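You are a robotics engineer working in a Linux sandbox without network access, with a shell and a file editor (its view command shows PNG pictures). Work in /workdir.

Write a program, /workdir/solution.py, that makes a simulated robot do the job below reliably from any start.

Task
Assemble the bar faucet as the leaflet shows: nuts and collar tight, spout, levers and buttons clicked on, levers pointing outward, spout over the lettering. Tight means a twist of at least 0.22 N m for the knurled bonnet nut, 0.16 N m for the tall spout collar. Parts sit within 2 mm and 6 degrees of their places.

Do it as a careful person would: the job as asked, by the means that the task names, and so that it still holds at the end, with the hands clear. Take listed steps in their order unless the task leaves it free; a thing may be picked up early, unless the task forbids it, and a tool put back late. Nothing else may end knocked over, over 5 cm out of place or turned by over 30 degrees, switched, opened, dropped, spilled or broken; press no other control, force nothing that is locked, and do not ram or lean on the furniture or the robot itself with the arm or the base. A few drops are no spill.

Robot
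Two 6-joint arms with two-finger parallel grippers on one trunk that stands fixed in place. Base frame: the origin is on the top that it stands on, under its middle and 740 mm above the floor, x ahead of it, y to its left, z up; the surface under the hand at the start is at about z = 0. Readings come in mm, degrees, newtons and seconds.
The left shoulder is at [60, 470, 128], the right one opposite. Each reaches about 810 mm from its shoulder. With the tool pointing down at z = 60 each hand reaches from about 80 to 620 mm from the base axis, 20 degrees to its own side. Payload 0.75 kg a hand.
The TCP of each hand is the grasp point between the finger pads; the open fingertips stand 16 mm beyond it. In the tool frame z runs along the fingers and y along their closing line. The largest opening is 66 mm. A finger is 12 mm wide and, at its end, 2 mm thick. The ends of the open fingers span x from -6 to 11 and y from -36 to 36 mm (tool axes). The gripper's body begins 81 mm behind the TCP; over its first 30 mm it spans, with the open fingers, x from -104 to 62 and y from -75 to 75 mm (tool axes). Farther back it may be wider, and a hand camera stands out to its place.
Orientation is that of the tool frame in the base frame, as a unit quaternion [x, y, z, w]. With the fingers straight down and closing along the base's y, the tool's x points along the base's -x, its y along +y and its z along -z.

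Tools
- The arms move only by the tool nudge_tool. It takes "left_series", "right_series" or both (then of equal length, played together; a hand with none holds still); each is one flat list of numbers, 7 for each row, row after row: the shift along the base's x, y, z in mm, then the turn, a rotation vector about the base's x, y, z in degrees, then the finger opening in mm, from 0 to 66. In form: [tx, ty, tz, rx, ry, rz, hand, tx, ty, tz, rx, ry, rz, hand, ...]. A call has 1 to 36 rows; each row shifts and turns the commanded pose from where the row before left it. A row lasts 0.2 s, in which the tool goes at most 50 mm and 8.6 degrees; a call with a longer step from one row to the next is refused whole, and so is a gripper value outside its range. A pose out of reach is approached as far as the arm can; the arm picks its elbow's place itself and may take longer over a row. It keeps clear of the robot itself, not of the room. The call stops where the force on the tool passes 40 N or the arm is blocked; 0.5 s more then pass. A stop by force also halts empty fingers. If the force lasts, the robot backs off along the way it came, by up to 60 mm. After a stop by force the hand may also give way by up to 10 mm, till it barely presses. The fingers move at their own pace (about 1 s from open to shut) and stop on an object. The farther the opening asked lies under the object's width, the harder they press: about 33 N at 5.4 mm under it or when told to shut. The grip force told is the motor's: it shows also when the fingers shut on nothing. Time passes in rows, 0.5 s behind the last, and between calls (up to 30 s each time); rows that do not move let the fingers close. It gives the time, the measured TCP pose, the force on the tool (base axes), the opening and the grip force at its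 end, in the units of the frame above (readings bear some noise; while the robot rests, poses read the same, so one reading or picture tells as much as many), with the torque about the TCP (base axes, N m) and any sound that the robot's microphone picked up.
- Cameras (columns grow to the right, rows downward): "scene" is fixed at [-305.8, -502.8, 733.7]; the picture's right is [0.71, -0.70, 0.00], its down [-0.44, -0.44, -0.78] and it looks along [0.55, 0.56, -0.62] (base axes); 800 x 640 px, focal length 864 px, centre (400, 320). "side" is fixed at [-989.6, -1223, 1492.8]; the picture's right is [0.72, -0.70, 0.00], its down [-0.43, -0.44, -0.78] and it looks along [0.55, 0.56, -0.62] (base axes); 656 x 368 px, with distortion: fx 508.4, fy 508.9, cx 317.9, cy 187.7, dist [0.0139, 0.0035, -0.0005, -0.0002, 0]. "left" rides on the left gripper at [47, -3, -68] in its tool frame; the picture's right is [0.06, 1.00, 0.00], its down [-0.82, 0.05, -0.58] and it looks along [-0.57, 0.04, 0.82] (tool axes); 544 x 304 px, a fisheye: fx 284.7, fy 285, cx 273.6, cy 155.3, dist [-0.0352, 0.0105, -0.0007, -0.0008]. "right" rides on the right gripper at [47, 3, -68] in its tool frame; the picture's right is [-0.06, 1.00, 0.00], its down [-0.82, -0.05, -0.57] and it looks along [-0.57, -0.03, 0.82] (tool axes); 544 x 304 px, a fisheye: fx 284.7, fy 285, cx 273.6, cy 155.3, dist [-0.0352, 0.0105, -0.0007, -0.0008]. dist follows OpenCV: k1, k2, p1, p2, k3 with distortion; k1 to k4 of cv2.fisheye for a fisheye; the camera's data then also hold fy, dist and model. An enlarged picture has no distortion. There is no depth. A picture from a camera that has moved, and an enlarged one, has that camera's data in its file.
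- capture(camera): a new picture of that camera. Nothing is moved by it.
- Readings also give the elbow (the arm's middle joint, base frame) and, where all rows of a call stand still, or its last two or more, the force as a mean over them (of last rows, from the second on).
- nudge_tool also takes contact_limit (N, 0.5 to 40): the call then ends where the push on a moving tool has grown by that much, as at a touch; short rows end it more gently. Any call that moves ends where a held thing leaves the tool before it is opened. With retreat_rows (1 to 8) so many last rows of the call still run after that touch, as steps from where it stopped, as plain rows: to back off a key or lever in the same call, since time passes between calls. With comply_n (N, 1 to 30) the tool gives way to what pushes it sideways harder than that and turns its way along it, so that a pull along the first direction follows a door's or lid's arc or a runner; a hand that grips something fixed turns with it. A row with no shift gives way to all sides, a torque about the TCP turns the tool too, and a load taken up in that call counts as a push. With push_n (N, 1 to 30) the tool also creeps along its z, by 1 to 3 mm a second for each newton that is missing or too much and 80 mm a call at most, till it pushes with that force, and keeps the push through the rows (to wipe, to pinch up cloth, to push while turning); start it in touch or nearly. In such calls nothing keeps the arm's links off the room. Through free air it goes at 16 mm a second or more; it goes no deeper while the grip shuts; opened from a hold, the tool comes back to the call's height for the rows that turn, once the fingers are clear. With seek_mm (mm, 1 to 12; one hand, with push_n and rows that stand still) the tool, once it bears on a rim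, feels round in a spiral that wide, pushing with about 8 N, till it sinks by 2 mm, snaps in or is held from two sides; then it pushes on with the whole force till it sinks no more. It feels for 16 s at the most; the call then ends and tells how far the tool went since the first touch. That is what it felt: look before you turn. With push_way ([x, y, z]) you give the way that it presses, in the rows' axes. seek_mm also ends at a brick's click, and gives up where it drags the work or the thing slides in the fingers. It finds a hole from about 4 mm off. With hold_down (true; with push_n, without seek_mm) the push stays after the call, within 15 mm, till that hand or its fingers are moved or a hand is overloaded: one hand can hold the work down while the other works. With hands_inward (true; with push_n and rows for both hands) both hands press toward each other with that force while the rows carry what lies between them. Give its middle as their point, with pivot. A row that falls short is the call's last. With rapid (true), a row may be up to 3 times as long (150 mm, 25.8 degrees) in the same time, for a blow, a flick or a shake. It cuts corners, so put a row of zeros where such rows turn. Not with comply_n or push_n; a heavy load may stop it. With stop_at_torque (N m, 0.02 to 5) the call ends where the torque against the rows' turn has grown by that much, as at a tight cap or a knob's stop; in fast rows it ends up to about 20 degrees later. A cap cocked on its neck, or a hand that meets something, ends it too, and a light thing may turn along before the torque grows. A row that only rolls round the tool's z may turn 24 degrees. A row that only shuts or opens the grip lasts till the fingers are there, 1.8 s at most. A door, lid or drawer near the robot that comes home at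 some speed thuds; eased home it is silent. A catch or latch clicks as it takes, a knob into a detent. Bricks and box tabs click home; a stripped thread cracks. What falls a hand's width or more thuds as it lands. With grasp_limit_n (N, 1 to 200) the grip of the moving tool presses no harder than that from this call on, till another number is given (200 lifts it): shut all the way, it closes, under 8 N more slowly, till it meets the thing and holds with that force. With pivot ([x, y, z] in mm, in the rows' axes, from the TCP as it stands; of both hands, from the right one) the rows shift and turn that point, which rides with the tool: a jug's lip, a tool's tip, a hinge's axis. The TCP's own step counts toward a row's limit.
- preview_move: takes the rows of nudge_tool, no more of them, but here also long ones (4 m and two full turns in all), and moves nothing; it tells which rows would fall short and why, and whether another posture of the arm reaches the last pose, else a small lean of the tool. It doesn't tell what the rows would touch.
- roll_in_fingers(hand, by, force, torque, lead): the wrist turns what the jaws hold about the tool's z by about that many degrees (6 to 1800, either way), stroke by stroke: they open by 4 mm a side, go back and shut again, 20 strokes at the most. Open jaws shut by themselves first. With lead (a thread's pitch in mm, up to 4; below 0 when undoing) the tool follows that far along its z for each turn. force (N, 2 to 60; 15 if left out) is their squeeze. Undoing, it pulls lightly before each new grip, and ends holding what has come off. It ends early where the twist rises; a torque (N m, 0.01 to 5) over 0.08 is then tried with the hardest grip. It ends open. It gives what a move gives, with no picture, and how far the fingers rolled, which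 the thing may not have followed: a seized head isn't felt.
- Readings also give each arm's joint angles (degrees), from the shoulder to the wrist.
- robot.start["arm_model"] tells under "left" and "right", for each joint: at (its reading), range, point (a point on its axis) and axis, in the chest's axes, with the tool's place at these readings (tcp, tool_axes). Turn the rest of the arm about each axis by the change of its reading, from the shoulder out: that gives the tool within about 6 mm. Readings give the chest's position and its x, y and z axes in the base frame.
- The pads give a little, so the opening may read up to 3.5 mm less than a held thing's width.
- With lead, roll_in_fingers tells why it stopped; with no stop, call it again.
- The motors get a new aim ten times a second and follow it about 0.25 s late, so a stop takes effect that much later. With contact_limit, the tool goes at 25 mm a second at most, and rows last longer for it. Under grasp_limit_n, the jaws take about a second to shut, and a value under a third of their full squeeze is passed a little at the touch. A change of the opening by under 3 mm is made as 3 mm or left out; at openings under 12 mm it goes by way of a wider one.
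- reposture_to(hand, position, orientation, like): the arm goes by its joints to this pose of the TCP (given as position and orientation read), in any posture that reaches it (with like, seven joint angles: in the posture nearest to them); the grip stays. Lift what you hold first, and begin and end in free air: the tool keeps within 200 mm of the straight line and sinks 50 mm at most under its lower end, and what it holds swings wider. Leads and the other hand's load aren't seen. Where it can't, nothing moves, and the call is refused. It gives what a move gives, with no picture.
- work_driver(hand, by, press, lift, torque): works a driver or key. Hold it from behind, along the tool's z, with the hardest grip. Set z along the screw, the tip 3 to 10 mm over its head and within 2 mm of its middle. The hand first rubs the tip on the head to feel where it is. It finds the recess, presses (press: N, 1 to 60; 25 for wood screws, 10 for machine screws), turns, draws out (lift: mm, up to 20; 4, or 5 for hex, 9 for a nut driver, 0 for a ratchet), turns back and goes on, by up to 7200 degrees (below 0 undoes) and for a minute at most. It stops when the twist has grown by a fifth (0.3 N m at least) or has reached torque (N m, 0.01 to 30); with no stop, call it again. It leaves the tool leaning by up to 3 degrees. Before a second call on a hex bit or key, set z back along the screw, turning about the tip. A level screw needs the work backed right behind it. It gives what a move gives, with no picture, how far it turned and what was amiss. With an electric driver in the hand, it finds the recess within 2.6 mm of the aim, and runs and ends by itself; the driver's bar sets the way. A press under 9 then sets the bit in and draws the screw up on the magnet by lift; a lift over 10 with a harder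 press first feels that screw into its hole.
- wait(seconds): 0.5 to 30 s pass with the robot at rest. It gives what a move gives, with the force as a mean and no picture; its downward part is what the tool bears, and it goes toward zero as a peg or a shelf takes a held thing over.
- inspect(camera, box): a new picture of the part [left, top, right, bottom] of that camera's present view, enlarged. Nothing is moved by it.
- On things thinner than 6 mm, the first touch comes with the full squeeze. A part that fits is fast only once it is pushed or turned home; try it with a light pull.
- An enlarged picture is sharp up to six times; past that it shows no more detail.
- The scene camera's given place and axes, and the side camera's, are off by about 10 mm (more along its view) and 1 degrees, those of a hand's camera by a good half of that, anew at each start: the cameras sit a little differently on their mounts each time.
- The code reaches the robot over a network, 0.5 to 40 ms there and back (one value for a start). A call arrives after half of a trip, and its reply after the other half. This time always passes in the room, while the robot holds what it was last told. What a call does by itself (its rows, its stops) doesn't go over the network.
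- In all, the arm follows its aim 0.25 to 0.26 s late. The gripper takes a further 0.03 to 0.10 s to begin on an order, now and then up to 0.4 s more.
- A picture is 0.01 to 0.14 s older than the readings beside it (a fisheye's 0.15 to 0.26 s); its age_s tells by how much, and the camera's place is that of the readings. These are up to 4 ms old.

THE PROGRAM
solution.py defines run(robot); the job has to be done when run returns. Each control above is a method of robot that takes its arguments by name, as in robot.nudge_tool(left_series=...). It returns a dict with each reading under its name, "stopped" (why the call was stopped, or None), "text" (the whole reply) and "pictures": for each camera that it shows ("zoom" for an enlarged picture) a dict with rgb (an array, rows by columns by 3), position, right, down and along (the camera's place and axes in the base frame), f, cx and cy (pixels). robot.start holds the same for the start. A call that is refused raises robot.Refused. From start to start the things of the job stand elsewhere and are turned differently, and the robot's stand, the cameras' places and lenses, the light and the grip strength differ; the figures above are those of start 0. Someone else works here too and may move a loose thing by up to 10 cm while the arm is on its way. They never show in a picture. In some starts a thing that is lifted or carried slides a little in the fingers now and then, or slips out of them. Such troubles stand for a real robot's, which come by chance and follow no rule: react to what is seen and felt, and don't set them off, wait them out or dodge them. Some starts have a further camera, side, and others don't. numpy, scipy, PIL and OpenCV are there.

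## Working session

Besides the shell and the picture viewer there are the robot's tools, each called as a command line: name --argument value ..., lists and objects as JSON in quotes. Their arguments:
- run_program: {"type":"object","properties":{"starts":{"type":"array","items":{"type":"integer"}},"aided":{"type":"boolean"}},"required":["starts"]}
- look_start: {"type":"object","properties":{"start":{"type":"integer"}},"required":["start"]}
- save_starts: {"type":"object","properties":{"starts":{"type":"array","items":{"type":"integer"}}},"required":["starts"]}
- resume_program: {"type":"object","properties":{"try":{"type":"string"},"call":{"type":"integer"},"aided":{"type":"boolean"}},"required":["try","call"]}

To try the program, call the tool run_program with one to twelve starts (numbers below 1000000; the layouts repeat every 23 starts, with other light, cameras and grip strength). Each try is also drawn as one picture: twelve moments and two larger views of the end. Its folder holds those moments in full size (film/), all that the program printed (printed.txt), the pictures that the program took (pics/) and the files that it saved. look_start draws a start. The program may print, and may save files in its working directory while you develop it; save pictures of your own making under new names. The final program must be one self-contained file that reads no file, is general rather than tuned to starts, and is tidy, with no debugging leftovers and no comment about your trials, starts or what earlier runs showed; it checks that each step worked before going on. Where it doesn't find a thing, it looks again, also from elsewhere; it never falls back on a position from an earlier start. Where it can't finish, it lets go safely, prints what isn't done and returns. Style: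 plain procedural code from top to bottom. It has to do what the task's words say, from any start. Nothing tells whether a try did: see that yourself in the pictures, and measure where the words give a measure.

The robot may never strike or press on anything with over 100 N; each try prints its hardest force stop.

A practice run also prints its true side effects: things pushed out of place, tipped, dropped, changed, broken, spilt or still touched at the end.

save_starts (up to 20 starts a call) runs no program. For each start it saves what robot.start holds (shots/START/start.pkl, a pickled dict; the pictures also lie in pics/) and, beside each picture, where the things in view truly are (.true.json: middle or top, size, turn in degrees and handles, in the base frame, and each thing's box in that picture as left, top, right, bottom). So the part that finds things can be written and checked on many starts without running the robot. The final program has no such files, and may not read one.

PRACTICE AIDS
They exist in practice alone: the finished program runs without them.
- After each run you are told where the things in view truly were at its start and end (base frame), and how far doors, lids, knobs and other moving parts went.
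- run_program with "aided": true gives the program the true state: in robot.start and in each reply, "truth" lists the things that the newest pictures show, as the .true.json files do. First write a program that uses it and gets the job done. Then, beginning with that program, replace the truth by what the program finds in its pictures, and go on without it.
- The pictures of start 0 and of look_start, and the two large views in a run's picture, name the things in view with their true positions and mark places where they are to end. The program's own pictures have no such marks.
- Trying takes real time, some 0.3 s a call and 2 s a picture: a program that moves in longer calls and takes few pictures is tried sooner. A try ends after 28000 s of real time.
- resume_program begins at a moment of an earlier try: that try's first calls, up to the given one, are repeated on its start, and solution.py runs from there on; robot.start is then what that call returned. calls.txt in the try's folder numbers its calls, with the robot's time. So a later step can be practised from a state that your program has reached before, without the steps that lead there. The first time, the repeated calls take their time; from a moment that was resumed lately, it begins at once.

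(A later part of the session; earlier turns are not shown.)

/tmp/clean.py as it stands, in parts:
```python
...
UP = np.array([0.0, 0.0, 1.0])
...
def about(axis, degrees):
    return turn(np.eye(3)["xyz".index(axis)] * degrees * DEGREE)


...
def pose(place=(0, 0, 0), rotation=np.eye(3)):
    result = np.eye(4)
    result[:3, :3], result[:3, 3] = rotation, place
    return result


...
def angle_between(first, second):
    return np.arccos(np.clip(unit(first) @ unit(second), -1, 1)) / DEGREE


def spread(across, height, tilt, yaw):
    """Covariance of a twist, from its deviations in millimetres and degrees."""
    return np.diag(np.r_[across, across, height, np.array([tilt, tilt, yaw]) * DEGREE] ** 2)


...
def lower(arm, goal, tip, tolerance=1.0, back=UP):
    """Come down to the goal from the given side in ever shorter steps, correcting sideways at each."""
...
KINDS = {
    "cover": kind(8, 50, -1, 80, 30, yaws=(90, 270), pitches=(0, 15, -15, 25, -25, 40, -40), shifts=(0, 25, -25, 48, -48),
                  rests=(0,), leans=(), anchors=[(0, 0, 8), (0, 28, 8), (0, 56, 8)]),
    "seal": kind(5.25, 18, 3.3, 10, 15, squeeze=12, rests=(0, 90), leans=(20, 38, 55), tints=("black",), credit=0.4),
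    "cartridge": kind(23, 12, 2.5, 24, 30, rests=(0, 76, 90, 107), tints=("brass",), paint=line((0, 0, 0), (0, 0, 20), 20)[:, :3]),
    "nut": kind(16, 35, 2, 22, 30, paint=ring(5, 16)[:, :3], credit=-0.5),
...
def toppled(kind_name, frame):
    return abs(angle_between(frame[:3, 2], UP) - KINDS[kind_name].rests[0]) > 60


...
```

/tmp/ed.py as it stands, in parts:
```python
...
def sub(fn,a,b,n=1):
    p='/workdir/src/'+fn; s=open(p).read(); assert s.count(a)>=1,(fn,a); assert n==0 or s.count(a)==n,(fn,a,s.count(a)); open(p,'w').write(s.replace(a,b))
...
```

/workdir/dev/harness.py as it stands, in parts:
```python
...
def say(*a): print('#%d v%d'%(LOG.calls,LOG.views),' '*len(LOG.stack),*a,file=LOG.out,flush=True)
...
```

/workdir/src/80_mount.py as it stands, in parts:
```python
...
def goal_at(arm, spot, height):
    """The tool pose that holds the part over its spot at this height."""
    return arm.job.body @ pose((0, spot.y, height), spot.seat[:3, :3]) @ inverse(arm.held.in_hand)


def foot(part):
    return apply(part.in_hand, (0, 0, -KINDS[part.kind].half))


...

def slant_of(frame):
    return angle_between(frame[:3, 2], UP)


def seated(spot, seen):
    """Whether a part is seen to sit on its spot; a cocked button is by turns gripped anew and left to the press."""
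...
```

```bash
cd /workdir; python - <<'E'
import sys; sys.path.insert(0,'dev')
from ed import *
sub('80_mount.py','''def slant_of(frame):
    return angle_between(frame[:3, 2], UP)


''','')
sub('10_geometry.py','''def spread(''','''def slant_of(frame):
    return angle_between(frame[:3, 2], UP)


def spread(''')
sub('65_survey.py','abs(angle_between(frame[:3, 2], UP) - KINDS','abs(slant_of(frame) - KINDS')
E
cat > dev/xbutton.py <<'E'

# ======== practice only: on even starts, let go of the buttons off their middles
MAX_TROUBLES=20
_k=int(os.getcwd().rsplit('start',1)[1]); _r=np.random.default_rng(_k)
WRONG={('button',1),('button',-1)} if _k%2==0 else set()
_sink=sink
def sink(arm,spot,*a):
    key=(spot.kind,round(spot.y/50))
    if key not in WRONG: return _sink(arm,spot,*a)
    WRONG.discard(key); job=arm.job; off=about('z',_r.uniform(0,360))[:,0]*_r.uniform(1.5,2.6); say('INJECT aim',key,off)
    job.body=pose(off)@job.body; lower(arm,goal_at(arm,spot,spot.entry+2),foot(arm.held),0.8)
    r=_sink(arm,spot,*a); job.body=pose(-off)@job.body
    return True
E
cat src/*.py > /tmp/clean.py; python dev/lint.py /tmp/clean.py; ./mk dev/xbutton.py; cp -r src /tmp/src_049
```

```text
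unused top {'run'}
attrs never read {None}
long lines []
```

run_program --starts '[352,353,354,355,356,357,358,359,360,361,362,363]'

```text
start 352: the program ran to its end; ended at 1635 s after 1099 calls; force stops 1, the hardest at 40 N; side effects: tap cold button is still touched; picture: runs/049_start352/film.png
truly, at the start (base frame, mm): brass tap body middle [261.0, -43.0, 36.0], turned -92.0 degrees; chrome deck cover middle [370.0, 276.0, 18.0], turned 98.0 degrees; seat seal middle [142.0, 46.0, 5.0], turned 112.0 degrees; seat seal middle [434.0, -41.0, 5.0], turned 103.0 degrees; seat seal middle [105.0, 144.0, 5.0], turned 26.0 degrees; valve cartridge middle [299.0, 275.0, 33.0], turned -94.0 degrees; valve cartridge middle [256.0, 295.0, 33.0], turned -11.0 degrees; knurled bonnet nut middle [255.0, 130.0, 26.0], turned 147.0 degrees; knurled bonnet nut middle [417.0, -142.0, 16.0], turned 106.0 degrees; tall spout collar middle [231.0, -457.0, 18.0], turned -47.0 degrees; red banded lever middle [260.0, -252.0, 24.0], turned -90.0 degrees; blue banded lever middle [98.0, -310.0, 14.0], turned -136.0 degrees; index button middle [380.0, -215.0, 16.0], turned -90.0 degrees; index button middle [380.0, -275.0, 16.0], turned -90.0 degrees; gooseneck spout middle [325.0, -360.0, 100.0], turned -90.0 degrees; valve parts board middle [306.0, 229.0, 5.0], turned -94.0 degrees
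truly, at the end (base frame, mm): brass tap body middle [258.0, -45.0, 36.0], turned -93.0 degrees; chrome deck cover middle [258.0, -44.0, 44.0], turned 88.0 degrees; seat seal middle [258.0, -45.0, 51.0], turned 139.0 degrees; seat seal middle [256.0, -96.0, 51.0], turned 43.0 degrees; seat seal middle [260.0, 6.0, 51.0], turned 57.0 degrees; valve cartridge middle [261.0, 6.0, 80.0], turned -113.0 degrees; valve cartridge middle [256.0, -95.0, 80.0], turned 20.0 degrees; knurled bonnet nut middle [261.0, 6.0, 70.0], turned 132.0 degrees; knurled bonnet nut middle [256.0, -96.0, 70.0], turned 106.0 degrees; tall spout collar middle [258.0, -45.0, 76.0], turned 63.0 degrees; red banded lever middle [262.0, 31.0, 101.0], turned -92.0 degrees; blue banded lever middle [255.0, -120.0, 101.0], turned -92.0 degrees; index button middle [261.0, 6.0, 116.0], turned -85.0 degrees; index button middle [252.0, -260.0, 256.0], turned -93.0 degrees; gooseneck spout middle [325.0, -360.0, 100.0], turned -90.0 degrees; spout parts board middle [285.0, -290.0, 27.0], turned -90.0 degrees
#246 seal0: the seal is no longer there
#945 butt-1: the fingers missed the button
#966 butt-1: the button slipped out of the fingers
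#1032 butt-1: the button does not click that way up
#1039 butt-1: there is no room to set down the button
#1044 butt-1: there is no room to set down the button
#1049 butt-1: there is no room to set down the button
#1049 butt-1: there is no room to mount the button as it is held
#1054 butt-1: there is no room to set down the button
#1059 butt-1: there is no room to set down the button
#1064 butt-1: there is no room to set down the button
#1064 butt-1: there is no room to mount the button as it is held
#1069 butt-1: there is no room to set down the button
#1074 butt-1: there is no room to set down the button
#1079 butt-1: there is no room to set down the button
#1079 butt-1: there is no room to mount the button as it is held
#1084 butt-1: there is no room to set down the button
#1089 butt-1: there is no room to set down the button
#1094 butt-1: there is no room to set down the button
#1094 butt-1: there is no room to mount the button as it is held
#1099 butt-1: there is no room to set down the button
eturn any(_once(*a) for _ in range(n))
                                   ~~~~~^^^^
  File "solution.py", line 2274, in _once
    if LOG.troubles>globals().get('MAX_TROUBLES',14): raise KeyboardInterrupt
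                                                      ^^^^^^^^^^^^^^^^^^^^^^^
KeyboardInterrupt

calls 1099 pics 418 real 2535 cpu 273

start 353: the program ran to its end; ended at 1382 s after 925 calls; force stops 0; side effects: none; picture: runs/049_start353/film.png
truly, at the start (base frame, mm): brass tap body middle [274.0, -36.0, 36.0], turned -86.0 degrees; chrome deck cover middle [372.0, 298.0, 18.0], turned 92.0 degrees; seat seal middle [158.0, 138.0, 5.0], turned -68.0 degrees; seat seal middle [132.0, 259.0, 5.0], turned -31.0 degrees; seat seal middle [100.0, 150.0, 5.0], turned 52.0 degrees; valve cartridge middle [303.0, 252.0, 33.0], turned -90.0 degrees; valve cartridge middle [177.0, 259.0, 23.0], turned -66.0 degrees; knurled bonnet nut middle [188.0, -262.0, 26.0], turned -70.0 degrees; knurled bonnet nut middle [421.0, -123.0, 16.0], turned 134.0 degrees; tall spout collar middle [103.0, -292.0, 18.0], turned 135.0 degrees; red banded lever middle [265.0, -242.0, 24.0], turned -90.0 degrees; blue banded lever middle [271.0, -457.0, 14.0], turned -22.0 degrees; index button middle [385.0, -205.0, 16.0], turned -90.0 degrees; index button middle [385.0, -265.0, 16.0], turned -90.0 degrees; gooseneck spout middle [330.0, -350.0, 100.0], turned -90.0 degrees; valve parts board middle [313.0, 207.0, 5.0], turned -90.0 degrees
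truly, at the end (base frame, mm): brass tap body middle [269.0, -39.0, 36.0], turned -87.0 degrees; chrome deck cover middle [268.0, -38.0, 44.0], turned 93.0 degrees; seat seal middle [267.0, 13.0, 51.0], turned -58.0 degrees; seat seal middle [271.0, -89.0, 51.0], turned -113.0 degrees; seat seal middle [269.0, -39.0, 51.0], turned 38.0 degrees; valve cartridge middle [267.0, 12.0, 80.0], turned -118.0 degrees; valve cartridge middle [271.0, -90.0, 80.0], turned -49.0 degrees; knurled bonnet nut middle [271.0, -90.0, 70.0], turned -79.0 degrees; knurled bonnet nut middle [266.0, 12.0, 70.0], turned 125.0 degrees; tall spout collar middle [269.0, -39.0, 76.0], turned -91.0 degrees; red banded lever middle [265.0, 37.0, 101.0], turned -87.0 degrees; blue banded lever middle [272.0, -114.0, 101.0], turned -88.0 degrees; index button middle [266.0, 12.0, 116.0], turned -73.0 degrees; index button middle [271.0, -90.0, 116.0], turned -58.0 degrees; gooseneck spout middle [228.0, -41.0, 146.0], turned -87.0 degrees; spout parts board middle [289.0, -280.0, 27.0], turned -90.0 degrees
The faucet is assembled.
calls 925 pics 329 real 2179 cpu 238

start 354: the program ran to its end; ended at 1538 s after 1002 calls; force stops 1, the hardest at 40 N; side effects: none; picture: runs/049_start354/film.png
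truly, at the start (base frame, mm): brass tap body middle [325.0, 10.0, 36.0], turned -90.0 degrees; chrome deck cover middle [446.0, 91.0, 14.0], turned -94.0 degrees; seat seal middle [504.0, 261.0, 5.0], turned 116.0 degrees; seat seal middle [89.0, 92.0, 5.0], turned -6.0 degrees; seat seal middle [230.0, 83.0, 5.0], turned -150.0 degrees; valve cartridge middle [325.0, 305.0, 33.0], turned -90.0 degrees; valve cartridge middle [169.0, 274.0, 23.0], turned -89.0 degrees; knurled bonnet nut middle [383.0, -373.0, 16.0], turned -146.0 degrees; knurled bonnet nut middle [492.0, -275.0, 16.0], turned 120.0 degrees; tall spout collar middle [290.0, -391.0, 18.0], turned -117.0 degrees; red banded lever middle [310.0, -202.0, 24.0], turned -90.0 degrees; blue banded lever middle [451.0, -47.0, 14.0], turned -36.0 degrees; index button middle [430.0, -165.0, 16.0], turned -90.0 degrees; index button middle [430.0, -225.0, 16.0], turned -90.0 degrees; gooseneck spout middle [375.0, -310.0, 100.0], turned -90.0 degrees; spout parts board middle [335.0, -240.0, 27.0], turned -90.0 degrees
truly, at the end (base frame, mm): brass tap body middle [324.0, 11.0, 36.0], turned -90.0 degrees; chrome deck cover middle [324.0, 12.0, 44.0], turned -90.0 degrees; seat seal middle [324.0, -40.0, 51.0], turned 31.0 degrees; seat seal middle [324.0, 11.0, 51.0], turned -18.0 degrees; seat seal middle [324.0, 62.0, 51.0], turned 145.0 degrees; valve cartridge middle [324.0, 62.0, 80.0], turned -119.0 degrees; knurled bonnet nut middle [324.0, -40.0, 70.0], turned -27.0 degrees; knurled bonnet nut middle [324.0, 62.0, 70.0], turned -176.0 degrees; tall spout collar middle [324.0, 11.0, 76.0], turned -94.0 degrees; red banded lever middle [323.0, 87.0, 101.0], turned -89.0 degrees; blue banded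 lever middle [324.0, -64.0, 101.0], turned -90.0 degrees; index button middle [324.0, 62.0, 116.0], turned -47.0 degrees; index button middle [324.0, -40.0, 116.0], turned -59.0 degrees; gooseneck spout middle [282.0, 10.0, 146.0], turned -89.0 degrees; valve parts board middle [335.0, 260.0, 5.0], turned -90.0 degrees; spout parts board middle [335.0, -240.0, 27.0], turned -90.0 degrees
The faucet is assembled.
calls 1002 pics 344 real 2345 cpu 248

start 355: the program ran to its end; ended at 1633 s after 1078 calls; force stops 0; side effects: none; picture: runs/049_start355/film.png
truly, at the start (base frame, mm): brass tap body middle [301.0, 6.0, 36.0], turned -83.0 degrees; chrome deck cover middle [429.0, 264.0, 18.0], turned 113.0 degrees; seat seal middle [453.0, 64.0, 5.0], turned -79.0 degrees; seat seal middle [292.0, 279.0, 15.0], turned -106.0 degrees; seat seal middle [364.0, 175.0, 15.0], turned 39.0 degrees; valve cartridge middle [322.0, 324.0, 33.0], turned -83.0 degrees; valve cartridge middle [413.0, -94.0, 23.0], turned -168.0 degrees; knurled bonnet nut middle [244.0, -400.0, 16.0], turned 153.0 degrees; knurled bonnet nut middle [175.0, -133.0, 16.0], turned 117.0 degrees; tall spout collar middle [166.0, -237.0, 18.0], turned -164.0 degrees; red banded lever middle [310.0, -202.0, 24.0], turned -90.0 degrees; blue banded lever middle [370.0, -208.0, 24.0], turned -90.0 degrees; index button middle [430.0, -165.0, 16.0], turned -90.0 degrees; index button middle [430.0, -225.0, 16.0], turned -90.0 degrees; gooseneck spout middle [375.0, -310.0, 100.0], turned -90.0 degrees; spout parts board middle [335.0, -240.0, 27.0], turned -90.0 degrees
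truly, at the end (base frame, mm): brass tap body middle [297.0, 5.0, 36.0], turned -84.0 degrees; chrome deck cover middle [297.0, 5.0, 44.0], turned 96.0 degrees; seat seal middle [297.0, 5.0, 51.0], turned -50.0 degrees; seat seal middle [291.0, 56.0, 51.0], turned -67.0 degrees; seat seal middle [302.0, -45.0, 51.0], turned -45.0 degrees; valve cartridge middle [292.0, 56.0, 80.0], turned -108.0 degrees; valve cartridge middle [302.0, -45.0, 80.0], turned -132.0 degrees; knurled bonnet nut middle [302.0, -45.0, 70.0], turned -140.0 degrees; knurled bonnet nut middle [292.0, 56.0, 70.0], turned 128.0 degrees; tall spout collar middle [297.0, 5.0, 76.0], turned -8.0 degrees; red banded lever middle [289.0, 80.0, 101.0], turned -84.0 degrees; blue banded lever middle [305.0, -70.0, 101.0], turned -85.0 degrees; index button middle [292.0, 56.0, 116.0], turned -40.0 degrees; index button middle [302.0, -45.0, 116.0], turned -54.0 degrees; gooseneck spout middle [256.0, 3.0, 146.0], turned -87.0 degrees; valve parts board middle [337.0, 281.0, 5.0], turned -83.0 degrees
#246 seal0: the left arm cannot reach there
The faucet is assembled.
calls 1078 pics 372 real 2554 cpu 288

start 356: the program ran to its end; ended at 1694 s after 1110 calls; force stops 0; side effects: none; picture: runs/049_start356/film.png
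truly, at the start (base frame, mm): brass tap body middle [325.0, 10.0, 36.0], turned -90.0 degrees; chrome deck cover middle [433.0, 236.0, 18.0], turned -65.0 degrees; seat seal middle [241.0, 422.0, 5.0], turned 108.0 degrees; seat seal middle [445.0, 351.0, 15.0], turned 60.0 degrees; seat seal middle [463.0, 23.0, 5.0], turned -101.0 degrees; valve cartridge middle [325.0, 305.0, 33.0], turned -90.0 degrees; valve cartridge middle [418.0, 122.0, 23.0], turned 110.0 degrees; knurled bonnet nut middle [420.0, -386.0, 16.0], turned -118.0 degrees; knurled bonnet nut middle [224.0, -281.0, 26.0], turned -176.0 degrees; tall spout collar middle [378.0, -236.0, 28.0], turned -19.0 degrees; red banded lever middle [310.0, -202.0, 24.0], turned -90.0 degrees; blue banded lever middle [272.0, -385.0, 11.0], turned -77.0 degrees; index button middle [430.0, -165.0, 16.0], turned -90.0 degrees; index button middle [430.0, -225.0, 16.0], turned -90.0 degrees; gooseneck spout middle [375.0, -310.0, 100.0], turned -90.0 degrees; valve parts board middle [335.0, 260.0, 5.0], turned -90.0 degrees
truly, at the end (base frame, mm): brass tap body middle [320.0, 16.0, 36.0], turned -89.0 degrees; chrome deck cover middle [319.0, 16.0, 44.0], turned -89.0 degrees; seat seal middle [320.0, 16.0, 51.0], turned 16.0 degrees; valve cartridge middle [319.0, 67.0, 80.0], turned -119.0 degrees; valve cartridge middle [321.0, -35.0, 80.0], turned 35.0 degrees; knurled bonnet nut middle [320.0, -35.0, 70.0], turned -39.0 degrees; knurled bonnet nut middle [319.0, 67.0, 70.0], turned -157.0 degrees; tall spout collar middle [320.0, 16.0, 76.0], turned 56.0 degrees; red banded lever middle [318.0, 91.0, 101.0], turned -89.0 degrees; blue banded lever middle [321.0, -60.0, 101.0], turned -89.0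 degrees; index button middle [319.0, 67.0, 116.0], turned -42.0 degrees; index button middle [320.0, -35.0, 116.0], turned -69.0 degrees; gooseneck spout middle [278.0, 15.0, 146.0], turned -88.0 degrees; valve parts board middle [335.0, 260.0, 5.0], turned -90.0 degrees; spout parts board middle [335.0, -240.0, 27.0], turned -90.0 degrees
#211 seal1: the seal is no longer there
The faucet is assembled.
calls 1110 pics 446 real 2558 cpu 329

start 357: the program ran to its end; ended at 1536 s after 1010 calls; force stops 0; side effects: none; picture: runs/049_start357/film.png
truly, at the start (base frame, mm): brass tap body middle [318.0, 16.0, 36.0], turned -86.0 degrees; chrome deck cover middle [421.0, 253.0, 18.0], turned 78.0 degrees; seat seal middle [425.0, 113.0, 5.0], turned 176.0 degrees; seat seal middle [330.0, 403.0, 5.0], turned 102.0 degrees; seat seal middle [222.0, 266.0, 15.0], turned 82.0 degrees; valve cartridge middle [332.0, 315.0, 33.0], turned -93.0 degrees; valve cartridge middle [200.0, 212.0, 23.0], turned -17.0 degrees; knurled bonnet nut middle [507.0, -263.0, 16.0], turned 57.0 degrees; knurled bonnet nut middle [455.0, -42.0, 16.0], turned -178.0 degrees; tall spout collar middle [251.0, -408.0, 18.0], turned -23.0 degrees; red banded lever middle [312.0, -196.0, 24.0], turned -90.0 degrees; blue banded lever middle [414.0, -380.0, 14.0], turned 21.0 degrees; index button middle [432.0, -159.0, 16.0], turned -90.0 degrees; index button middle [432.0, -219.0, 16.0], turned -90.0 degrees; gooseneck spout middle [378.0, -304.0, 100.0], turned -90.0 degrees; valve parts board middle [339.0, 269.0, 5.0], turned -93.0 degrees
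truly, at the end (base frame, mm): brass tap body middle [316.0, 15.0, 36.0], turned -86.0 degrees; chrome deck cover middle [315.0, 15.0, 44.0], turned 94.0 degrees; valve cartridge middle [312.0, 66.0, 80.0], turned -119.0 degrees; valve cartridge middle [319.0, -36.0, 80.0], turned -60.0 degrees; knurled bonnet nut middle [319.0, -36.0, 70.0], turned 95.0 degrees; knurled bonnet nut middle [313.0, 65.0, 70.0], turned -170.0 degrees; tall spout collar middle [316.0, 15.0, 76.0], turned 58.0 degrees; red banded lever middle [311.0, 90.0, 101.0], turned -85.0 degrees; blue banded lever middle [321.0, -61.0, 101.0], turned -87.0 degrees; index button middle [313.0, 65.0, 116.0], turned -41.0 degrees; index button middle [319.0, -36.0, 116.0], turned -55.0 degrees; gooseneck spout middle [275.0, 14.0, 146.0], turned -88.0 degrees; valve parts board middle [339.0, 269.0, 5.0], turned -93.0 degrees; spout parts board middle [337.0, -234.0, 27.0], turned -90.0 degrees; leaflet middle [600.0, 42.0, 133.0], turned -90.0 degrees
#274 seal-1: the seal is no longer there
The faucet is assembled.
calls 1010 pics 364 real 2315 cpu 266

start 358: the program ran to its end; ended at 1535 s after 1031 calls; force stops 0; side effects: none; picture: runs/049_start358/film.png
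truly, at the start (base frame, mm): brass tap body middle [323.0, -3.0, 36.0], turned -89.0 degrees; chrome deck cover middle [398.0, 217.0, 18.0], turned -151.0 degrees; seat seal middle [267.0, 211.0, 15.0], turned -61.0 degrees; seat seal middle [324.0, 445.0, 5.0], turned 66.0 degrees; seat seal middle [147.0, 64.0, 5.0], turned -176.0 degrees; valve cartridge middle [325.0, 305.0, 33.0], turned -90.0 degrees; valve cartridge middle [518.0, 340.0, 10.0], turned -90.0 degrees; knurled bonnet nut middle [225.0, -110.0, 16.0], turned -77.0 degrees; knurled bonnet nut middle [443.0, -105.0, 16.0], turned -66.0 degrees; tall spout collar middle [420.0, -388.0, 18.0], turned 129.0 degrees; red banded lever middle [310.0, -202.0, 24.0], turned -90.0 degrees; blue banded lever middle [155.0, -331.0, 14.0], turned 160.0 degrees; index button middle [430.0, -165.0, 16.0], turned -90.0 degrees; index button middle [430.0, -225.0, 16.0], turned -90.0 degrees; gooseneck spout middle [375.0, -310.0, 100.0], turned -90.0 degrees; valve parts board middle [335.0, 260.0, 5.0], turned -90.0 degrees
truly, at the end (base frame, mm): brass tap body middle [321.0, -5.0, 36.0], turned -90.0 degrees; chrome deck cover middle [321.0, -5.0, 44.0], turned 90.0 degrees; seat seal middle [321.0, 46.0, 51.0], turned -75.0 degrees; seat seal middle [322.0, -56.0, 51.0], turned -5.0 degrees; seat seal middle [321.0, -5.0, 51.0], turned 163.0 degrees; valve cartridge middle [321.0, 46.0, 80.0], turned -119.0 degrees; valve cartridge middle [322.0, -56.0, 80.0], turned 167.0 degrees; knurled bonnet nut middle [321.0, 46.0, 70.0], turned -73.0 degrees; knurled bonnet nut middle [322.0, -56.0, 70.0], turned -76.0 degrees; tall spout collar middle [321.0, -5.0, 76.0], turned -98.0 degrees; red banded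 lever middle [321.0, 70.0, 101.0], turned -90.0 degrees; blue banded lever middle [322.0, -81.0, 101.0], turned -90.0 degrees; index button middle [321.0, 46.0, 116.0], turned -41.0 degrees; index button middle [322.0, -56.0, 116.0], turned -147.0 degrees; gooseneck spout middle [280.0, -4.0, 146.0], turned -91.0 degrees; valve parts board middle [335.0, 260.0, 5.0], turned -90.0 degrees
The faucet is assembled.
calls 1031 pics 348 real 2384 cpu 227

start 359: the program ran to its end; ended at 1359 s after 895 calls; force stops 0; side effects: none; picture: runs/049_start359/film.png
truly, at the start (base frame, mm): brass tap body middle [273.0, 4.0, 36.0], turned -87.0 degrees; chrome deck cover middle [384.0, 287.0, 18.0], turned -19.0 degrees; seat seal middle [376.0, -65.0, 5.0], turned -87.0 degrees; seat seal middle [328.0, 204.0, 15.0], turned -2.0 degrees; seat seal middle [388.0, 108.0, 5.0], turned 4.0 degrees; valve cartridge middle [275.0, 305.0, 33.0], turned -90.0 degrees; valve cartridge middle [175.0, -18.0, 23.0], turned 172.0 degrees; knurled bonnet nut middle [283.0, -403.0, 16.0], turned -103.0 degrees; knurled bonnet nut middle [433.0, -281.0, 16.0], turned -166.0 degrees; tall spout collar middle [182.0, -194.0, 28.0], turned -101.0 degrees; red banded lever middle [260.0, -202.0, 24.0], turned -90.0 degrees; blue banded lever middle [135.0, -272.0, 14.0], turned 71.0 degrees; index button middle [380.0, -165.0, 16.0], turned -90.0 degrees; index button middle [380.0, -225.0, 16.0], turned -90.0 degrees; gooseneck spout middle [325.0, -310.0, 100.0], turned -90.0 degrees; spout parts board middle [285.0, -240.0, 27.0], turned -90.0 degrees
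truly, at the end (base frame, mm): brass tap body middle [270.0, 3.0, 36.0], turned -87.0 degrees; chrome deck cover middle [269.0, 3.0, 44.0], turned -87.0 degrees; valve cartridge middle [267.0, 53.0, 80.0], turned -116.0 degrees; valve cartridge middle [272.0, -48.0, 80.0], turned -140.0 degrees; knurled bonnet nut middle [272.0, -48.0, 70.0], turned -21.0 degrees; knurled bonnet nut middle [267.0, 54.0, 70.0], turned 98.0 degrees; tall spout collar middle [270.0, 3.0, 76.0], turned 92.0 degrees; red banded lever middle [266.0, 78.0, 101.0], turned -87.0 degrees; blue banded lever middle [274.0, -73.0, 101.0], turned -87.0 degrees; index button middle [267.0, 54.0, 116.0], turned -86.0 degrees; index button middle [272.0, -48.0, 116.0], turned -72.0 degrees; gooseneck spout middle [229.0, 1.0, 146.0], turned -88.0 degrees; valve parts board middle [285.0, 260.0, 5.0], turned -90.0 degrees; spout parts board middle [284.0, -240.0, 27.0], turned -90.0 degrees; leaflet middle [558.0, 6.0, 133.0], turned -91.0 degrees
The faucet is assembled.
calls 895 pics 341 real 2132 cpu 224

start 360: the program ran to its end; ended at 1444 s after 969 calls; force stops 0; side effects: none; picture: runs/049_start360/film.png
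truly, at the start (base frame, mm): brass tap body middle [299.0, -36.0, 36.0], turned -88.0 degrees; chrome deck cover middle [400.0, 323.0, 18.0], turned -67.0 degrees; seat seal middle [429.0, 61.0, 5.0], turned -80.0 degrees; seat seal middle [196.0, -140.0, 5.0], turned -162.0 degrees; seat seal middle [1.0, 87.0, 5.0], turned 28.0 degrees; valve cartridge middle [294.0, 280.0, 33.0], turned -96.0 degrees; valve cartridge middle [163.0, -40.0, 23.0], turned -35.0 degrees; knurled bonnet nut middle [424.0, -36.0, 16.0], turned -8.0 degrees; knurled bonnet nut middle [421.0, -99.0, 16.0], turned -53.0 degrees; tall spout collar middle [107.0, -297.0, 18.0], turned -89.0 degrees; red banded lever middle [260.0, -252.0, 24.0], turned -90.0 degrees; blue banded lever middle [396.0, -444.0, 14.0], turned -29.0 degrees; index button middle [380.0, -215.0, 16.0], turned -90.0 degrees; index button middle [380.0, -275.0, 16.0], turned -90.0 degrees; gooseneck spout middle [325.0, -360.0, 100.0], turned -90.0 degrees; spout parts board middle [285.0, -290.0, 27.0], turned -90.0 degrees
truly, at the end (base frame, mm): brass tap body middle [297.0, -36.0, 36.0], turned -88.0 degrees; chrome deck cover middle [297.0, -35.0, 44.0], turned 92.0 degrees; seat seal middle [296.0, 15.0, 51.0], turned -6.0 degrees; seat seal middle [297.0, -36.0, 51.0], turned -127.0 degrees; valve cartridge middle [296.0, 15.0, 80.0], turned -109.0 degrees; valve cartridge middle [299.0, -87.0, 80.0], turned -47.0 degrees; knurled bonnet nut middle [295.0, 15.0, 70.0], turned -34.0 degrees; knurled bonnet nut middle [299.0, -87.0, 70.0], turned -152.0 degrees; tall spout collar middle [297.0, -36.0, 76.0], turned -82.0 degrees; red banded lever middle [296.0, 40.0, 101.0], turned -90.0 degrees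; blue banded lever middle [299.0, -112.0, 101.0], turned -89.0 degrees; index button middle [296.0, 15.0, 115.0], turned -137.0 degrees; index button middle [299.0, -87.0, 116.0], turned -62.0 degrees; gooseneck spout middle [256.0, -37.0, 146.0], turned -88.0 degrees; spout parts board middle [284.0, -290.0, 27.0], turned -90.0 degrees; valve parts board middle [300.0, 234.0, 5.0], turned -96.0 degrees
#281 seal-1: the seal is no longer there
The faucet is assembled.
calls 969 pics 335 real 2257 cpu 225

start 361: the program ran to its end; ended at 1572 s after 1038 calls; force stops 1, the hardest at 40 N; side effects: none; picture: runs/049_start361/film.png
truly, at the start (base frame, mm): brass tap body middle [277.0, -36.0, 36.0], turned -94.0 degrees; chrome deck cover middle [388.0, 290.0, 18.0], turned -84.0 degrees; seat seal middle [124.0, 139.0, 5.0], turned -77.0 degrees; seat seal middle [140.0, 68.0, 5.0], turned 139.0 degrees; seat seal middle [151.0, -133.0, 5.0], turned 21.0 degrees; valve cartridge middle [275.0, 255.0, 33.0], turned -90.0 degrees; valve cartridge middle [166.0, 341.0, 23.0], turned -55.0 degrees; knurled bonnet nut middle [237.0, -430.0, 16.0], turned 10.0 degrees; knurled bonnet nut middle [462.0, -302.0, 16.0], turned -114.0 degrees; tall spout collar middle [180.0, -389.0, 28.0], turned -92.0 degrees; red banded lever middle [268.0, -246.0, 24.0], turned -88.0 degrees; blue banded lever middle [328.0, -249.0, 24.0], turned -88.0 degrees; index button middle [387.0, -204.0, 16.0], turned -88.0 degrees; index button middle [389.0, -264.0, 16.0], turned -88.0 degrees; gooseneck spout middle [337.0, -352.0, 100.0], turned -88.0 degrees; valve parts board middle [285.0, 210.0, 5.0], turned -90.0 degrees
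truly, at the end (base frame, mm): brass tap body middle [276.0, -36.0, 36.0], turned -94.0 degrees; chrome deck cover middle [276.0, -35.0, 44.0], turned -94.0 degrees; seat seal middle [275.0, -36.0, 51.0], turned 38.0 degrees; valve cartridge middle [279.0, 14.0, 80.0], turned -127.0 degrees; valve cartridge middle [272.0, -87.0, 80.0], turned 60.0 degrees; knurled bonnet nut middle [272.0, -87.0, 70.0], turned -52.0 degrees; knurled bonnet nut middle [279.0, 15.0, 70.0], turned -54.0 degrees; tall spout collar middle [276.0, -36.0, 76.0], turned -75.0 degrees; red banded lever middle [281.0, 39.0, 101.0], turned -95.0 degrees; blue banded lever middle [270.0, -112.0, 101.0], turned -94.0 degrees; index button middle [279.0, 15.0, 116.0], turned -63.0 degrees; index button middle [272.0, -87.0, 116.0], turned -62.0 degrees; gooseneck spout middle [234.0, -34.0, 146.0], turned -92.0 degrees; spout parts board middle [294.0, -283.0, 27.0], turned -88.0 degrees; valve parts board middle [285.0, 210.0, 5.0], turned -90.0 degrees; leaflet middle [556.0, -13.0, 133.0], turned -87.0 degrees
#601 coll0: the fingers cannot get at the collar
#632 coll0: the fingers cannot get at the collar
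#664 coll0: the fingers cannot get at the collar
The faucet is assembled.
calls 1038 pics 348 real 2451 cpu 239

start 362: the program ran to its end; ended at 1666 s after 1132 calls; force stops 0; side effects: none; picture: runs/049_start362/film.png
truly, at the start (base frame, mm): brass tap body middle [325.0, 5.0, 36.0], turned -88.0 degrees; chrome deck cover middle [383.0, 313.0, 18.0], turned 94.0 degrees; seat seal middle [449.0, 418.0, 5.0], turned -76.0 degrees; seat seal middle [232.0, 323.0, 15.0], turned -85.0 degrees; seat seal middle [430.0, 74.0, 5.0], turned 39.0 degrees; valve cartridge middle [313.0, 301.0, 33.0], turned -95.0 degrees; valve cartridge middle [483.0, 287.0, 23.0], turned -118.0 degrees; knurled bonnet nut middle [215.0, -93.0, 16.0], turned -118.0 degrees; knurled bonnet nut middle [190.0, -377.0, 16.0], turned -20.0 degrees; tall spout collar middle [497.0, -291.0, 18.0], turned -16.0 degrees; red banded lever middle [310.0, -202.0, 24.0], turned -90.0 degrees; blue banded lever middle [239.0, -298.0, 24.0], turned 120.0 degrees; index button middle [430.0, -165.0, 16.0], turned -90.0 degrees; index button middle [430.0, -225.0, 16.0], turned -90.0 degrees; gooseneck spout middle [375.0, -310.0, 100.0], turned -90.0 degrees; spout parts board middle [335.0, -240.0, 27.0], turned -90.0 degrees
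truly, at the end (base frame, mm): brass tap body middle [321.0, 4.0, 36.0], turned -88.0 degrees; chrome deck cover middle [320.0, 3.0, 44.0], turned 92.0 degrees; seat seal middle [320.0, 54.0, 51.0], turned -97.0 degrees; valve cartridge middle [319.0, 54.0, 80.0], turned -120.0 degrees; valve cartridge middle [322.0, -47.0, 80.0], turned 138.0 degrees; knurled bonnet nut middle [319.0, 54.0, 70.0], turned -98.0 degrees; knurled bonnet nut middle [322.0, -47.0, 70.0], turned 29.0 degrees; tall spout collar middle [321.0, 4.0, 76.0], turned 87.0 degrees; red banded lever middle [319.0, 79.0, 101.0], turned -90.0 degrees; blue banded lever middle [323.0, -72.0, 101.0], turned -89.0 degrees; index button middle [319.0, 54.0, 116.0], turned -60.0 degrees; index button middle [322.0, -47.0, 116.0], turned -22.0 degrees; gooseneck spout middle [279.0, 2.0, 146.0], turned -88.0 degrees; valve parts board middle [320.0, 255.0, 5.0], turned -95.0 degrees; spout parts board middle [335.0, -240.0, 27.0], turned -90.0 degrees; leaflet middle [590.0, 7.0, 133.0], turned -92.0 degrees
The faucet is assembled.
calls 1132 pics 404 real 2613 cpu 282

start 363: the program ran to its end; ended at 1405 s after 918 calls; force stops 0; side effects: none; picture: runs/049_start363/film.png
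truly, at the start (base frame, mm): brass tap body middle [295.0, -38.0, 36.0], turned -93.0 degrees; chrome deck cover middle [447.0, 139.0, 16.0], turned 99.0 degrees; seat seal middle [85.0, 178.0, 5.0], turned -119.0 degrees; seat seal middle [538.0, 238.0, 5.0], turned 84.0 degrees; seat seal middle [385.0, 308.0, 15.0], turned 148.0 degrees; valve cartridge middle [310.0, 263.0, 33.0], turned -87.0 degrees; valve cartridge middle [460.0, -31.0, 23.0], turned -168.0 degrees; knurled bonnet nut middle [317.0, -442.0, 16.0], turned -107.0 degrees; knurled bonnet nut middle [443.0, -164.0, 21.0], turned -117.0 degrees; tall spout collar middle [254.0, -255.0, 28.0], turned -82.0 degrees; red banded lever middle [310.0, -252.0, 24.0], turned -90.0 degrees; blue banded lever middle [446.0, -448.0, 14.0], turned -8.0 degrees; index button middle [430.0, -215.0, 16.0], turned -90.0 degrees; index button middle [430.0, -275.0, 16.0], turned -90.0 degrees; gooseneck spout middle [375.0, -360.0, 100.0], turned -90.0 degrees; valve parts board middle [322.0, 218.0, 5.0], turned -87.0 degrees
truly, at the end (base frame, mm): brass tap body middle [293.0, -37.0, 36.0], turned -93.0 degrees; chrome deck cover middle [293.0, -37.0, 44.0], turned -93.0 degrees; seat seal middle [293.0, -37.0, 51.0], turned -17.0 degrees; valve cartridge middle [296.0, 14.0, 80.0], turned -105.0 degrees; valve cartridge middle [290.0, -87.0, 80.0], turned -157.0 degrees; knurled bonnet nut middle [290.0, -87.0, 70.0], turned -32.0 degrees; knurled bonnet nut middle [295.0, 14.0, 70.0], turned -161.0 degrees; tall spout collar middle [293.0, -37.0, 76.0], turned -97.0 degrees; red banded lever middle [297.0, 39.0, 101.0], turned -93.0 degrees; blue banded lever middle [288.0, -112.0, 101.0], turned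 -94.0 degrees; index button middle [295.0, 14.0, 116.0], turned -60.0 degrees; index button middle [290.0, -87.0, 116.0], turned -64.0 degrees; gooseneck spout middle [251.0, -34.0, 146.0], turned -94.0 degrees; valve parts board middle [322.0, 218.0, 5.0], turned -87.0 degrees; spout parts board middle [335.0, -290.0, 27.0], turned -90.0 degrees; leaflet middle [612.0, -67.0, 133.0], turned -91.0 degrees
The faucet is assembled.
calls 918 pics 322 real 2147 cpu 215
```

```bash
cd /workdir; ./lg 049_start352 895 1050 180
```

```text
#898 v344 -> examine (blue button [380.3 -280.3 15. ] tilt 0 yaw 0 m2.4) cpu 7.1
#898 v344 -> plan_for plan right cost 14 slant 0 place False cpu 2.4
#898 v344 take_hold right (blue button [380.3 -280.3 15. ] tilt 0 yaw 0 m2.4) grip [2.9 1.6 15.5] sl0 open 36
#900 v345 fit button 0.73 n35 moved [-0. 0. 0.4 0.1 0.5 -0. ]
#904 v346 fit button 0.73 n35 moved [-0.2 -0.3 0.6 -0.1 0.2 0. ]
#907 v346 -> take_hold w 14.9 tq [0.2 -1.6 -0.6 -0.2 0.2 -0.1]
#909 v347 fit button 0.75 n21 moved [-0.7 -0.2 -0.2 0.9 -1.1 0. ]
#909 v347 -> sight_held True [3. 0.1 14.8] z [0.3 -0. -10. ]
#911 v348 fit asm 0.63 n404 moved [0.3 0. -0.1 -0.1 0. -0.1]
#911 v348 -> sight_body [260.7 -48.5 72. ] tilt 0 yaw -3
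#912 v349 fit button 0.72 n19 moved [0.6 0.7 -2.3 -1.1 0.6 0. ]
#912 v349 -> sight_held True [2. 0. 17.] z [0.1 0. -10. ]
#915 v350 fit button 0.70 n19 moved [0. 0. -0.1 -0.1 -0. 0. ]
#915 v350 -> sight_held True [2. 0. 17.2] z [0. 0. -10.]
#920 v350 -> bring_over [-0.4 -50.4 50.3] tilt 1 yaw 30
#920 v350 INJECT aim ('button', -1) [0.4 -2.2 0. ]
#926 v350 -> sink True [-0. -49.7 45.2] tilt 1 yaw 30 w 14.5 tq [-0.4 -1.5 -3.4 0. 0.4 0. ]
#928 v350 check <button -1> right
#929 v351 fit asm 0.61 n545 moved [0. 0. 0.1 0.1 0. -0. ]
#929 v351 -> sight_body [260.7 -48.5 72.2] tilt 0 yaw -3
#930 v352 fit asm 0.46 n24 moved [-0.7 -1.1 -2.3 0.4 -0.2 0. ]
#930 v352 fit asm 0.76 n24 moved [0.9 -0.9 -0.6 -3.2 -11.9 0. ]
#930 v352 -> check_part [1. -51.6 45.4] tilt 12 yaw 31
#932 v353 fit asm 0.59 n466 moved [-0.3 -0. 0.1 0.1 -0.1 -0.1]
#932 v353 -> sight_body [260.5 -48.5 72.3] tilt 0 yaw -3
#933 v354 fit asm 0.35 n24 moved [0.4 0.7 -0.2 -0. -0.1 -0. ]
#933 v354 fit asm 0.65 n24 moved [0.4 1.5 0.2 34.6 -7.7 0.2]
#933 v354 -> check_part [0.3 -49.3 46.2] tilt 35 yaw 25
#935 v355 fit asm 0.59 n697 moved [0.3 -0. -0.5 -0.1 0. 0.1]
#935 v355 -> sight_body [260.8 -48.6 71.8] tilt 0 yaw -3
#936 v356 fit asm 0.42 n24 moved [-0.1 0.2 -1.1 0.1 0.3 -0. ]
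#936 v356 fit asm 0.77 n24 moved [1.3 -1.1 -0. -6.7 -18.5 -0. ]
#936 v356 -> check_part [1.4 -51.8 46. ] tilt 20 yaw 32
#936 v356 take_again <button -1> [1.4 -51.8 46. ] tilt 20 yaw 32
#936 v356 take_hold right (blue button [259.2 -100.4 117.7] tilt 20 yaw 28 m4.0) grip [-2.1 2.2 16.4] sl0 open 36
#938 v357 fit button 0.30 n36 moved [-2.1 1.2 -1. 0.3 0.2 0.3]
#942 v358 fit button 0.32 n36 moved [0.6 1.6 -0.5 -0.4 0.7 -0.4]
#945 v358 TROUBLE the fingers missed the button @ carry_out/take_again/take_hold/lose
#945 v358 recover <button -1>
#945 v358 free_hand left
#945 v358 free_hand right
#947 v358 regain_body right
#950 v360 fit asm 0.60 n829 moved [-0.2 -0.2 0.3 -0.1 -0. 0. ]
#950 v360 carry_out <button -1>
#950 v360 check <button -1> None
#952 v361 fit asm 0.58 n437 moved [-0.3 0.1 0.5 0.3 -0.1 -0.2]
#952 v361 -> sight_body [260.3 -48.6 72.5] tilt 0 yaw -3
#953 v362 fit asm 0.40 n24 moved [0.2 1.4 -0.7 -0.3 -0.2 -0. ]
#953 v362 fit asm 0.52 n22 moved [-0.2 0.4 -0.4 -25.1 -0.9 0.3]
#953 v362 -> check_part [-0.2 -50.5 45.6] tilt 25 yaw 28
#955 v363 fit asm 0.60 n656 moved [0.5 -0. -0.6 -0.1 0.1 0.2]
#955 v363 -> sight_body [260.8 -48.6 71.9] tilt 0 yaw -3
#956 v364 fit asm 0.33 n24 moved [-0.8 -1. -1.9 0.1 -0.5 -0. ]
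#956 v364 fit asm 0.46 n22 moved [-0.6 -0.9 -0.4 16.2 -14.5 -0.4]
#956 v364 -> check_part [-0.6 -51.7 45.6] tilt 22 yaw 28
#956 v364 take_again <button -1> [-0.6 -51.7 45.6] tilt 22 yaw 28
#956 v364 take_hold right (blue button [257.4 -100.3 117.5] tilt 22 yaw 25 m4.0) grip [3.6 1.4 16.9] sl0 open 36
#958 v365 fit button 0.45 n33 moved [-0.1 -0. 2.4 -0.7 -0.4 -1.3]
#962 v366 fit button 0.36 n35 moved [-0.9 -0.7 0.2 -0.4 -0.3 -0.4]
#965 v366 -> take_hold w 15.2 tq [-0.2 -2.5 -2. 0. 0.2 0.1]
#966 v366 !! stopped in row 3 (right hand): the held thing left the tool
#966 v366 recover <button -1>
#966 v366 free_hand left
#966 v366 free_hand right
#967 v366 regain_body right
#970 v368 fit asm 0.61 n831 moved [-0.4 0. -0.3 -0.2 -0.1 -0.1]
#970 v368 carry_out <button -1>
#970 v368 check <button -1> None
#972 v369 fit asm 0.60 n533 moved [-0.2 -0.1 0.8 0.2 -0. 0. ]
#972 v369 -> sight_body [260.3 -48.7 72.5] tilt 0 yaw -3
#973 v370 fit asm 0.42 n24 moved [-0.9 0.7 -3.2 -0.2 -0.2 0. ]
#973 v370 fit asm 0.51 n22 moved [-1.1 1. 0.8 -5. -19.3 -2.3]
#973 v370 -> check_part None
#975 v371 fit asm 0.58 n770 moved [0.6 0.3 -0.8 -0.1 0.2 0. ]
#975 v371 -> sight_body [260.9 -48.4 71.7] tilt 0 yaw -3
#976 v372 fit asm 0.49 n24 moved [-0.7 -1. -2.7 0.3 -0.2 -0. ]
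#976 v372 fit asm 0.54 n22 moved [-0.6 -0.8 -0.3 9.7 -2.7 -0.6]
#976 v372 -> check_part [-0.6 -51.8 41.3] tilt 0 yaw 30
#976 v372 click_on <button -1>
#976 v372 stand_over <button -1> [3.5 0. 15. ] 51 0
#978 v373 fit asm 0.57 n598 moved [-0.4 -0.4 -0.3 -0.1 0. 0. ]
#978 v373 -> sight_body [260.5 -48.8 71.3] tilt 0 yaw -3
#995 v373 -> press_home False tip [2.6 -50.1 55.7]
#997 v373 check <button -1> right
#998 v374 fit asm 0.59 n790 moved [0.3 0.4 0.5 0.1 -0. -0.1]
#998 v374 -> sight_body [260.8 -48.4 71.8] tilt 0 yaw -3
#999 v375 fit asm 0.40 n24 moved [0.2 -0.3 -0.9 -0. 0.1 -0. ]
#999 v375 fit asm 0.51 n22 moved [0.2 -0.3 1. 21.9 -13. 0.7]
#999 v375 -> check_part [0.2 -51.1 43.1] tilt 0 yaw 30
#999 v375 click_on <button -1>
#999 v375 stand_over <button -1> [3.5 0. 15. ] 51 0
#1001 v376 fit asm 0.58 n556 moved [-0.3 -0.2 0. -0. -0. 0. ]
#1001 v376 -> sight_body [260.5 -48.6 71.8] tilt 0 yaw -3
#1016 v376 !! stopped in row 5 (right hand): the force on the tool passed its limit at 40 N (the readings are from after the stop)
#1017 v376 -> press_home False tip [0.2 -50.5 54.5]
#1019 v376 check <button -1> right
#1020 v377 fit asm 0.59 n792 moved [-0.1 -0. 0. 0. 0. 0.1]
#1020 v377 -> sight_body [260.4 -48.6 71.9] tilt 0 yaw -3
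#1021 v378 fit asm 0.42 n24 moved [-0.7 -1.1 -2.4 0.2 0. -0. ]
#1021 v378 fit asm 0.53 n22 moved [-0.9 -0.5 -0.4 16.2 1.7 -2. ]
#1021 v378 -> check_part [-0.6 -52. 41.6] tilt 0 yaw 30
#1021 v378 turn_over <button -1> [-0.6 -52. 41.6] tilt 0 yaw 30
#1021 v378 take_again <button -1> [-0.6 -52. 41.6] tilt 0 yaw 30
#1021 v378 take_hold right (blue button [257. -100.4 113.5] tilt 0 yaw 27 m4.0) grip [2.3 2.3 18. ] sl0 open 36
#1023 v379 fit button 0.37 n35 moved [1.5 1.9 0.4 -0.4 0.2 0. ]
#1027 v380 fit button 0.35 n35 moved [0.2 0.9 0.3 0.4 0.3 -0. ]
#1030 v380 -> take_hold w 15.5 tq [0.2 -3.2 -1.4 -0.1 -0.3 -0. ]
#1032 v381 fit button 0.34 n21 moved [-0. 1. -0.9 -14.7 4.9 0.1]
#1032 v381 fit button 0.40 n22 moved [0.1 -0.5 2.4 -24.9 8.2 0.1]
#1032 v381 -> sight_held True [3.7 -0.2 14. ] z [-4.4 0. -9. ]
#1032 v381 TROUBLE the button does not click that way up @ carry_out/turn_over
#1032 v381 recover <button -1>
#1032 v381 free_hand left
#1032 v381 free_hand right
#1033 v381 regain_body left
#1037 v383 fit asm 0.60 n820 moved [0.2 -0. 0.1 0.1 -0. 0. ]
#1037 v383 put_away right
#1039 v384 fit button 0.47 n22 moved [-0.2 -0.1 0.2 0.2 0.4 -0.4]
#1039 v384 -> sight_held True [3.9 -0.2 13.8] z [4.5 0. 8.9]
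#1039 v384 TROUBLE there is no room to set down the button @ recover/put_away
#1039 v384 recover <button -1>
#1039 v384 free_hand left
#1039 v384 free_hand right
#1039 v384 regain_body left
#1042 v386 fit asm 0.59 n815 moved [-0.2 0.2 0. 0. -0. -0. ]
#1042 v386 put_away right
#1044 v387 fit button 0.50 n22 moved [0. -0. -0.1 0.3 -0.3 -0.5]
#1044 v387 -> sight_held True [3.8 -0.2 13.8] z [4.5 0.1 8.9]
#1044 v387 TROUBLE there is no room to set down the button @ recover/put_away
#1044 v387 recover <button -1>
#1044 v387 free_hand left
#1044 v387 free_hand right
#1044 v387 regain_body left
#1047 v389 fit asm 0.59 n820 moved [0.1 -0.3 0.2 -0. 0. 0. ]
#1047 v389 put_away right
#1049 v390 fit button 0.55 n21 moved [-0.1 0. 0.1 0.3 0.5 -0.5]
#1049 v390 -> sight_held True [3.9 -0.2 13.7] z [4.5 0.2 8.9]
#1049 v390 TROUBLE there is no room to set down the button @ recover/put_away
#1049 v390 carry_out <button -1>
#1049 v390 recover <button -1>
#1049 v390 free_hand left
#1049 v390 free_hand right
#1049 v390 regain_body left
```

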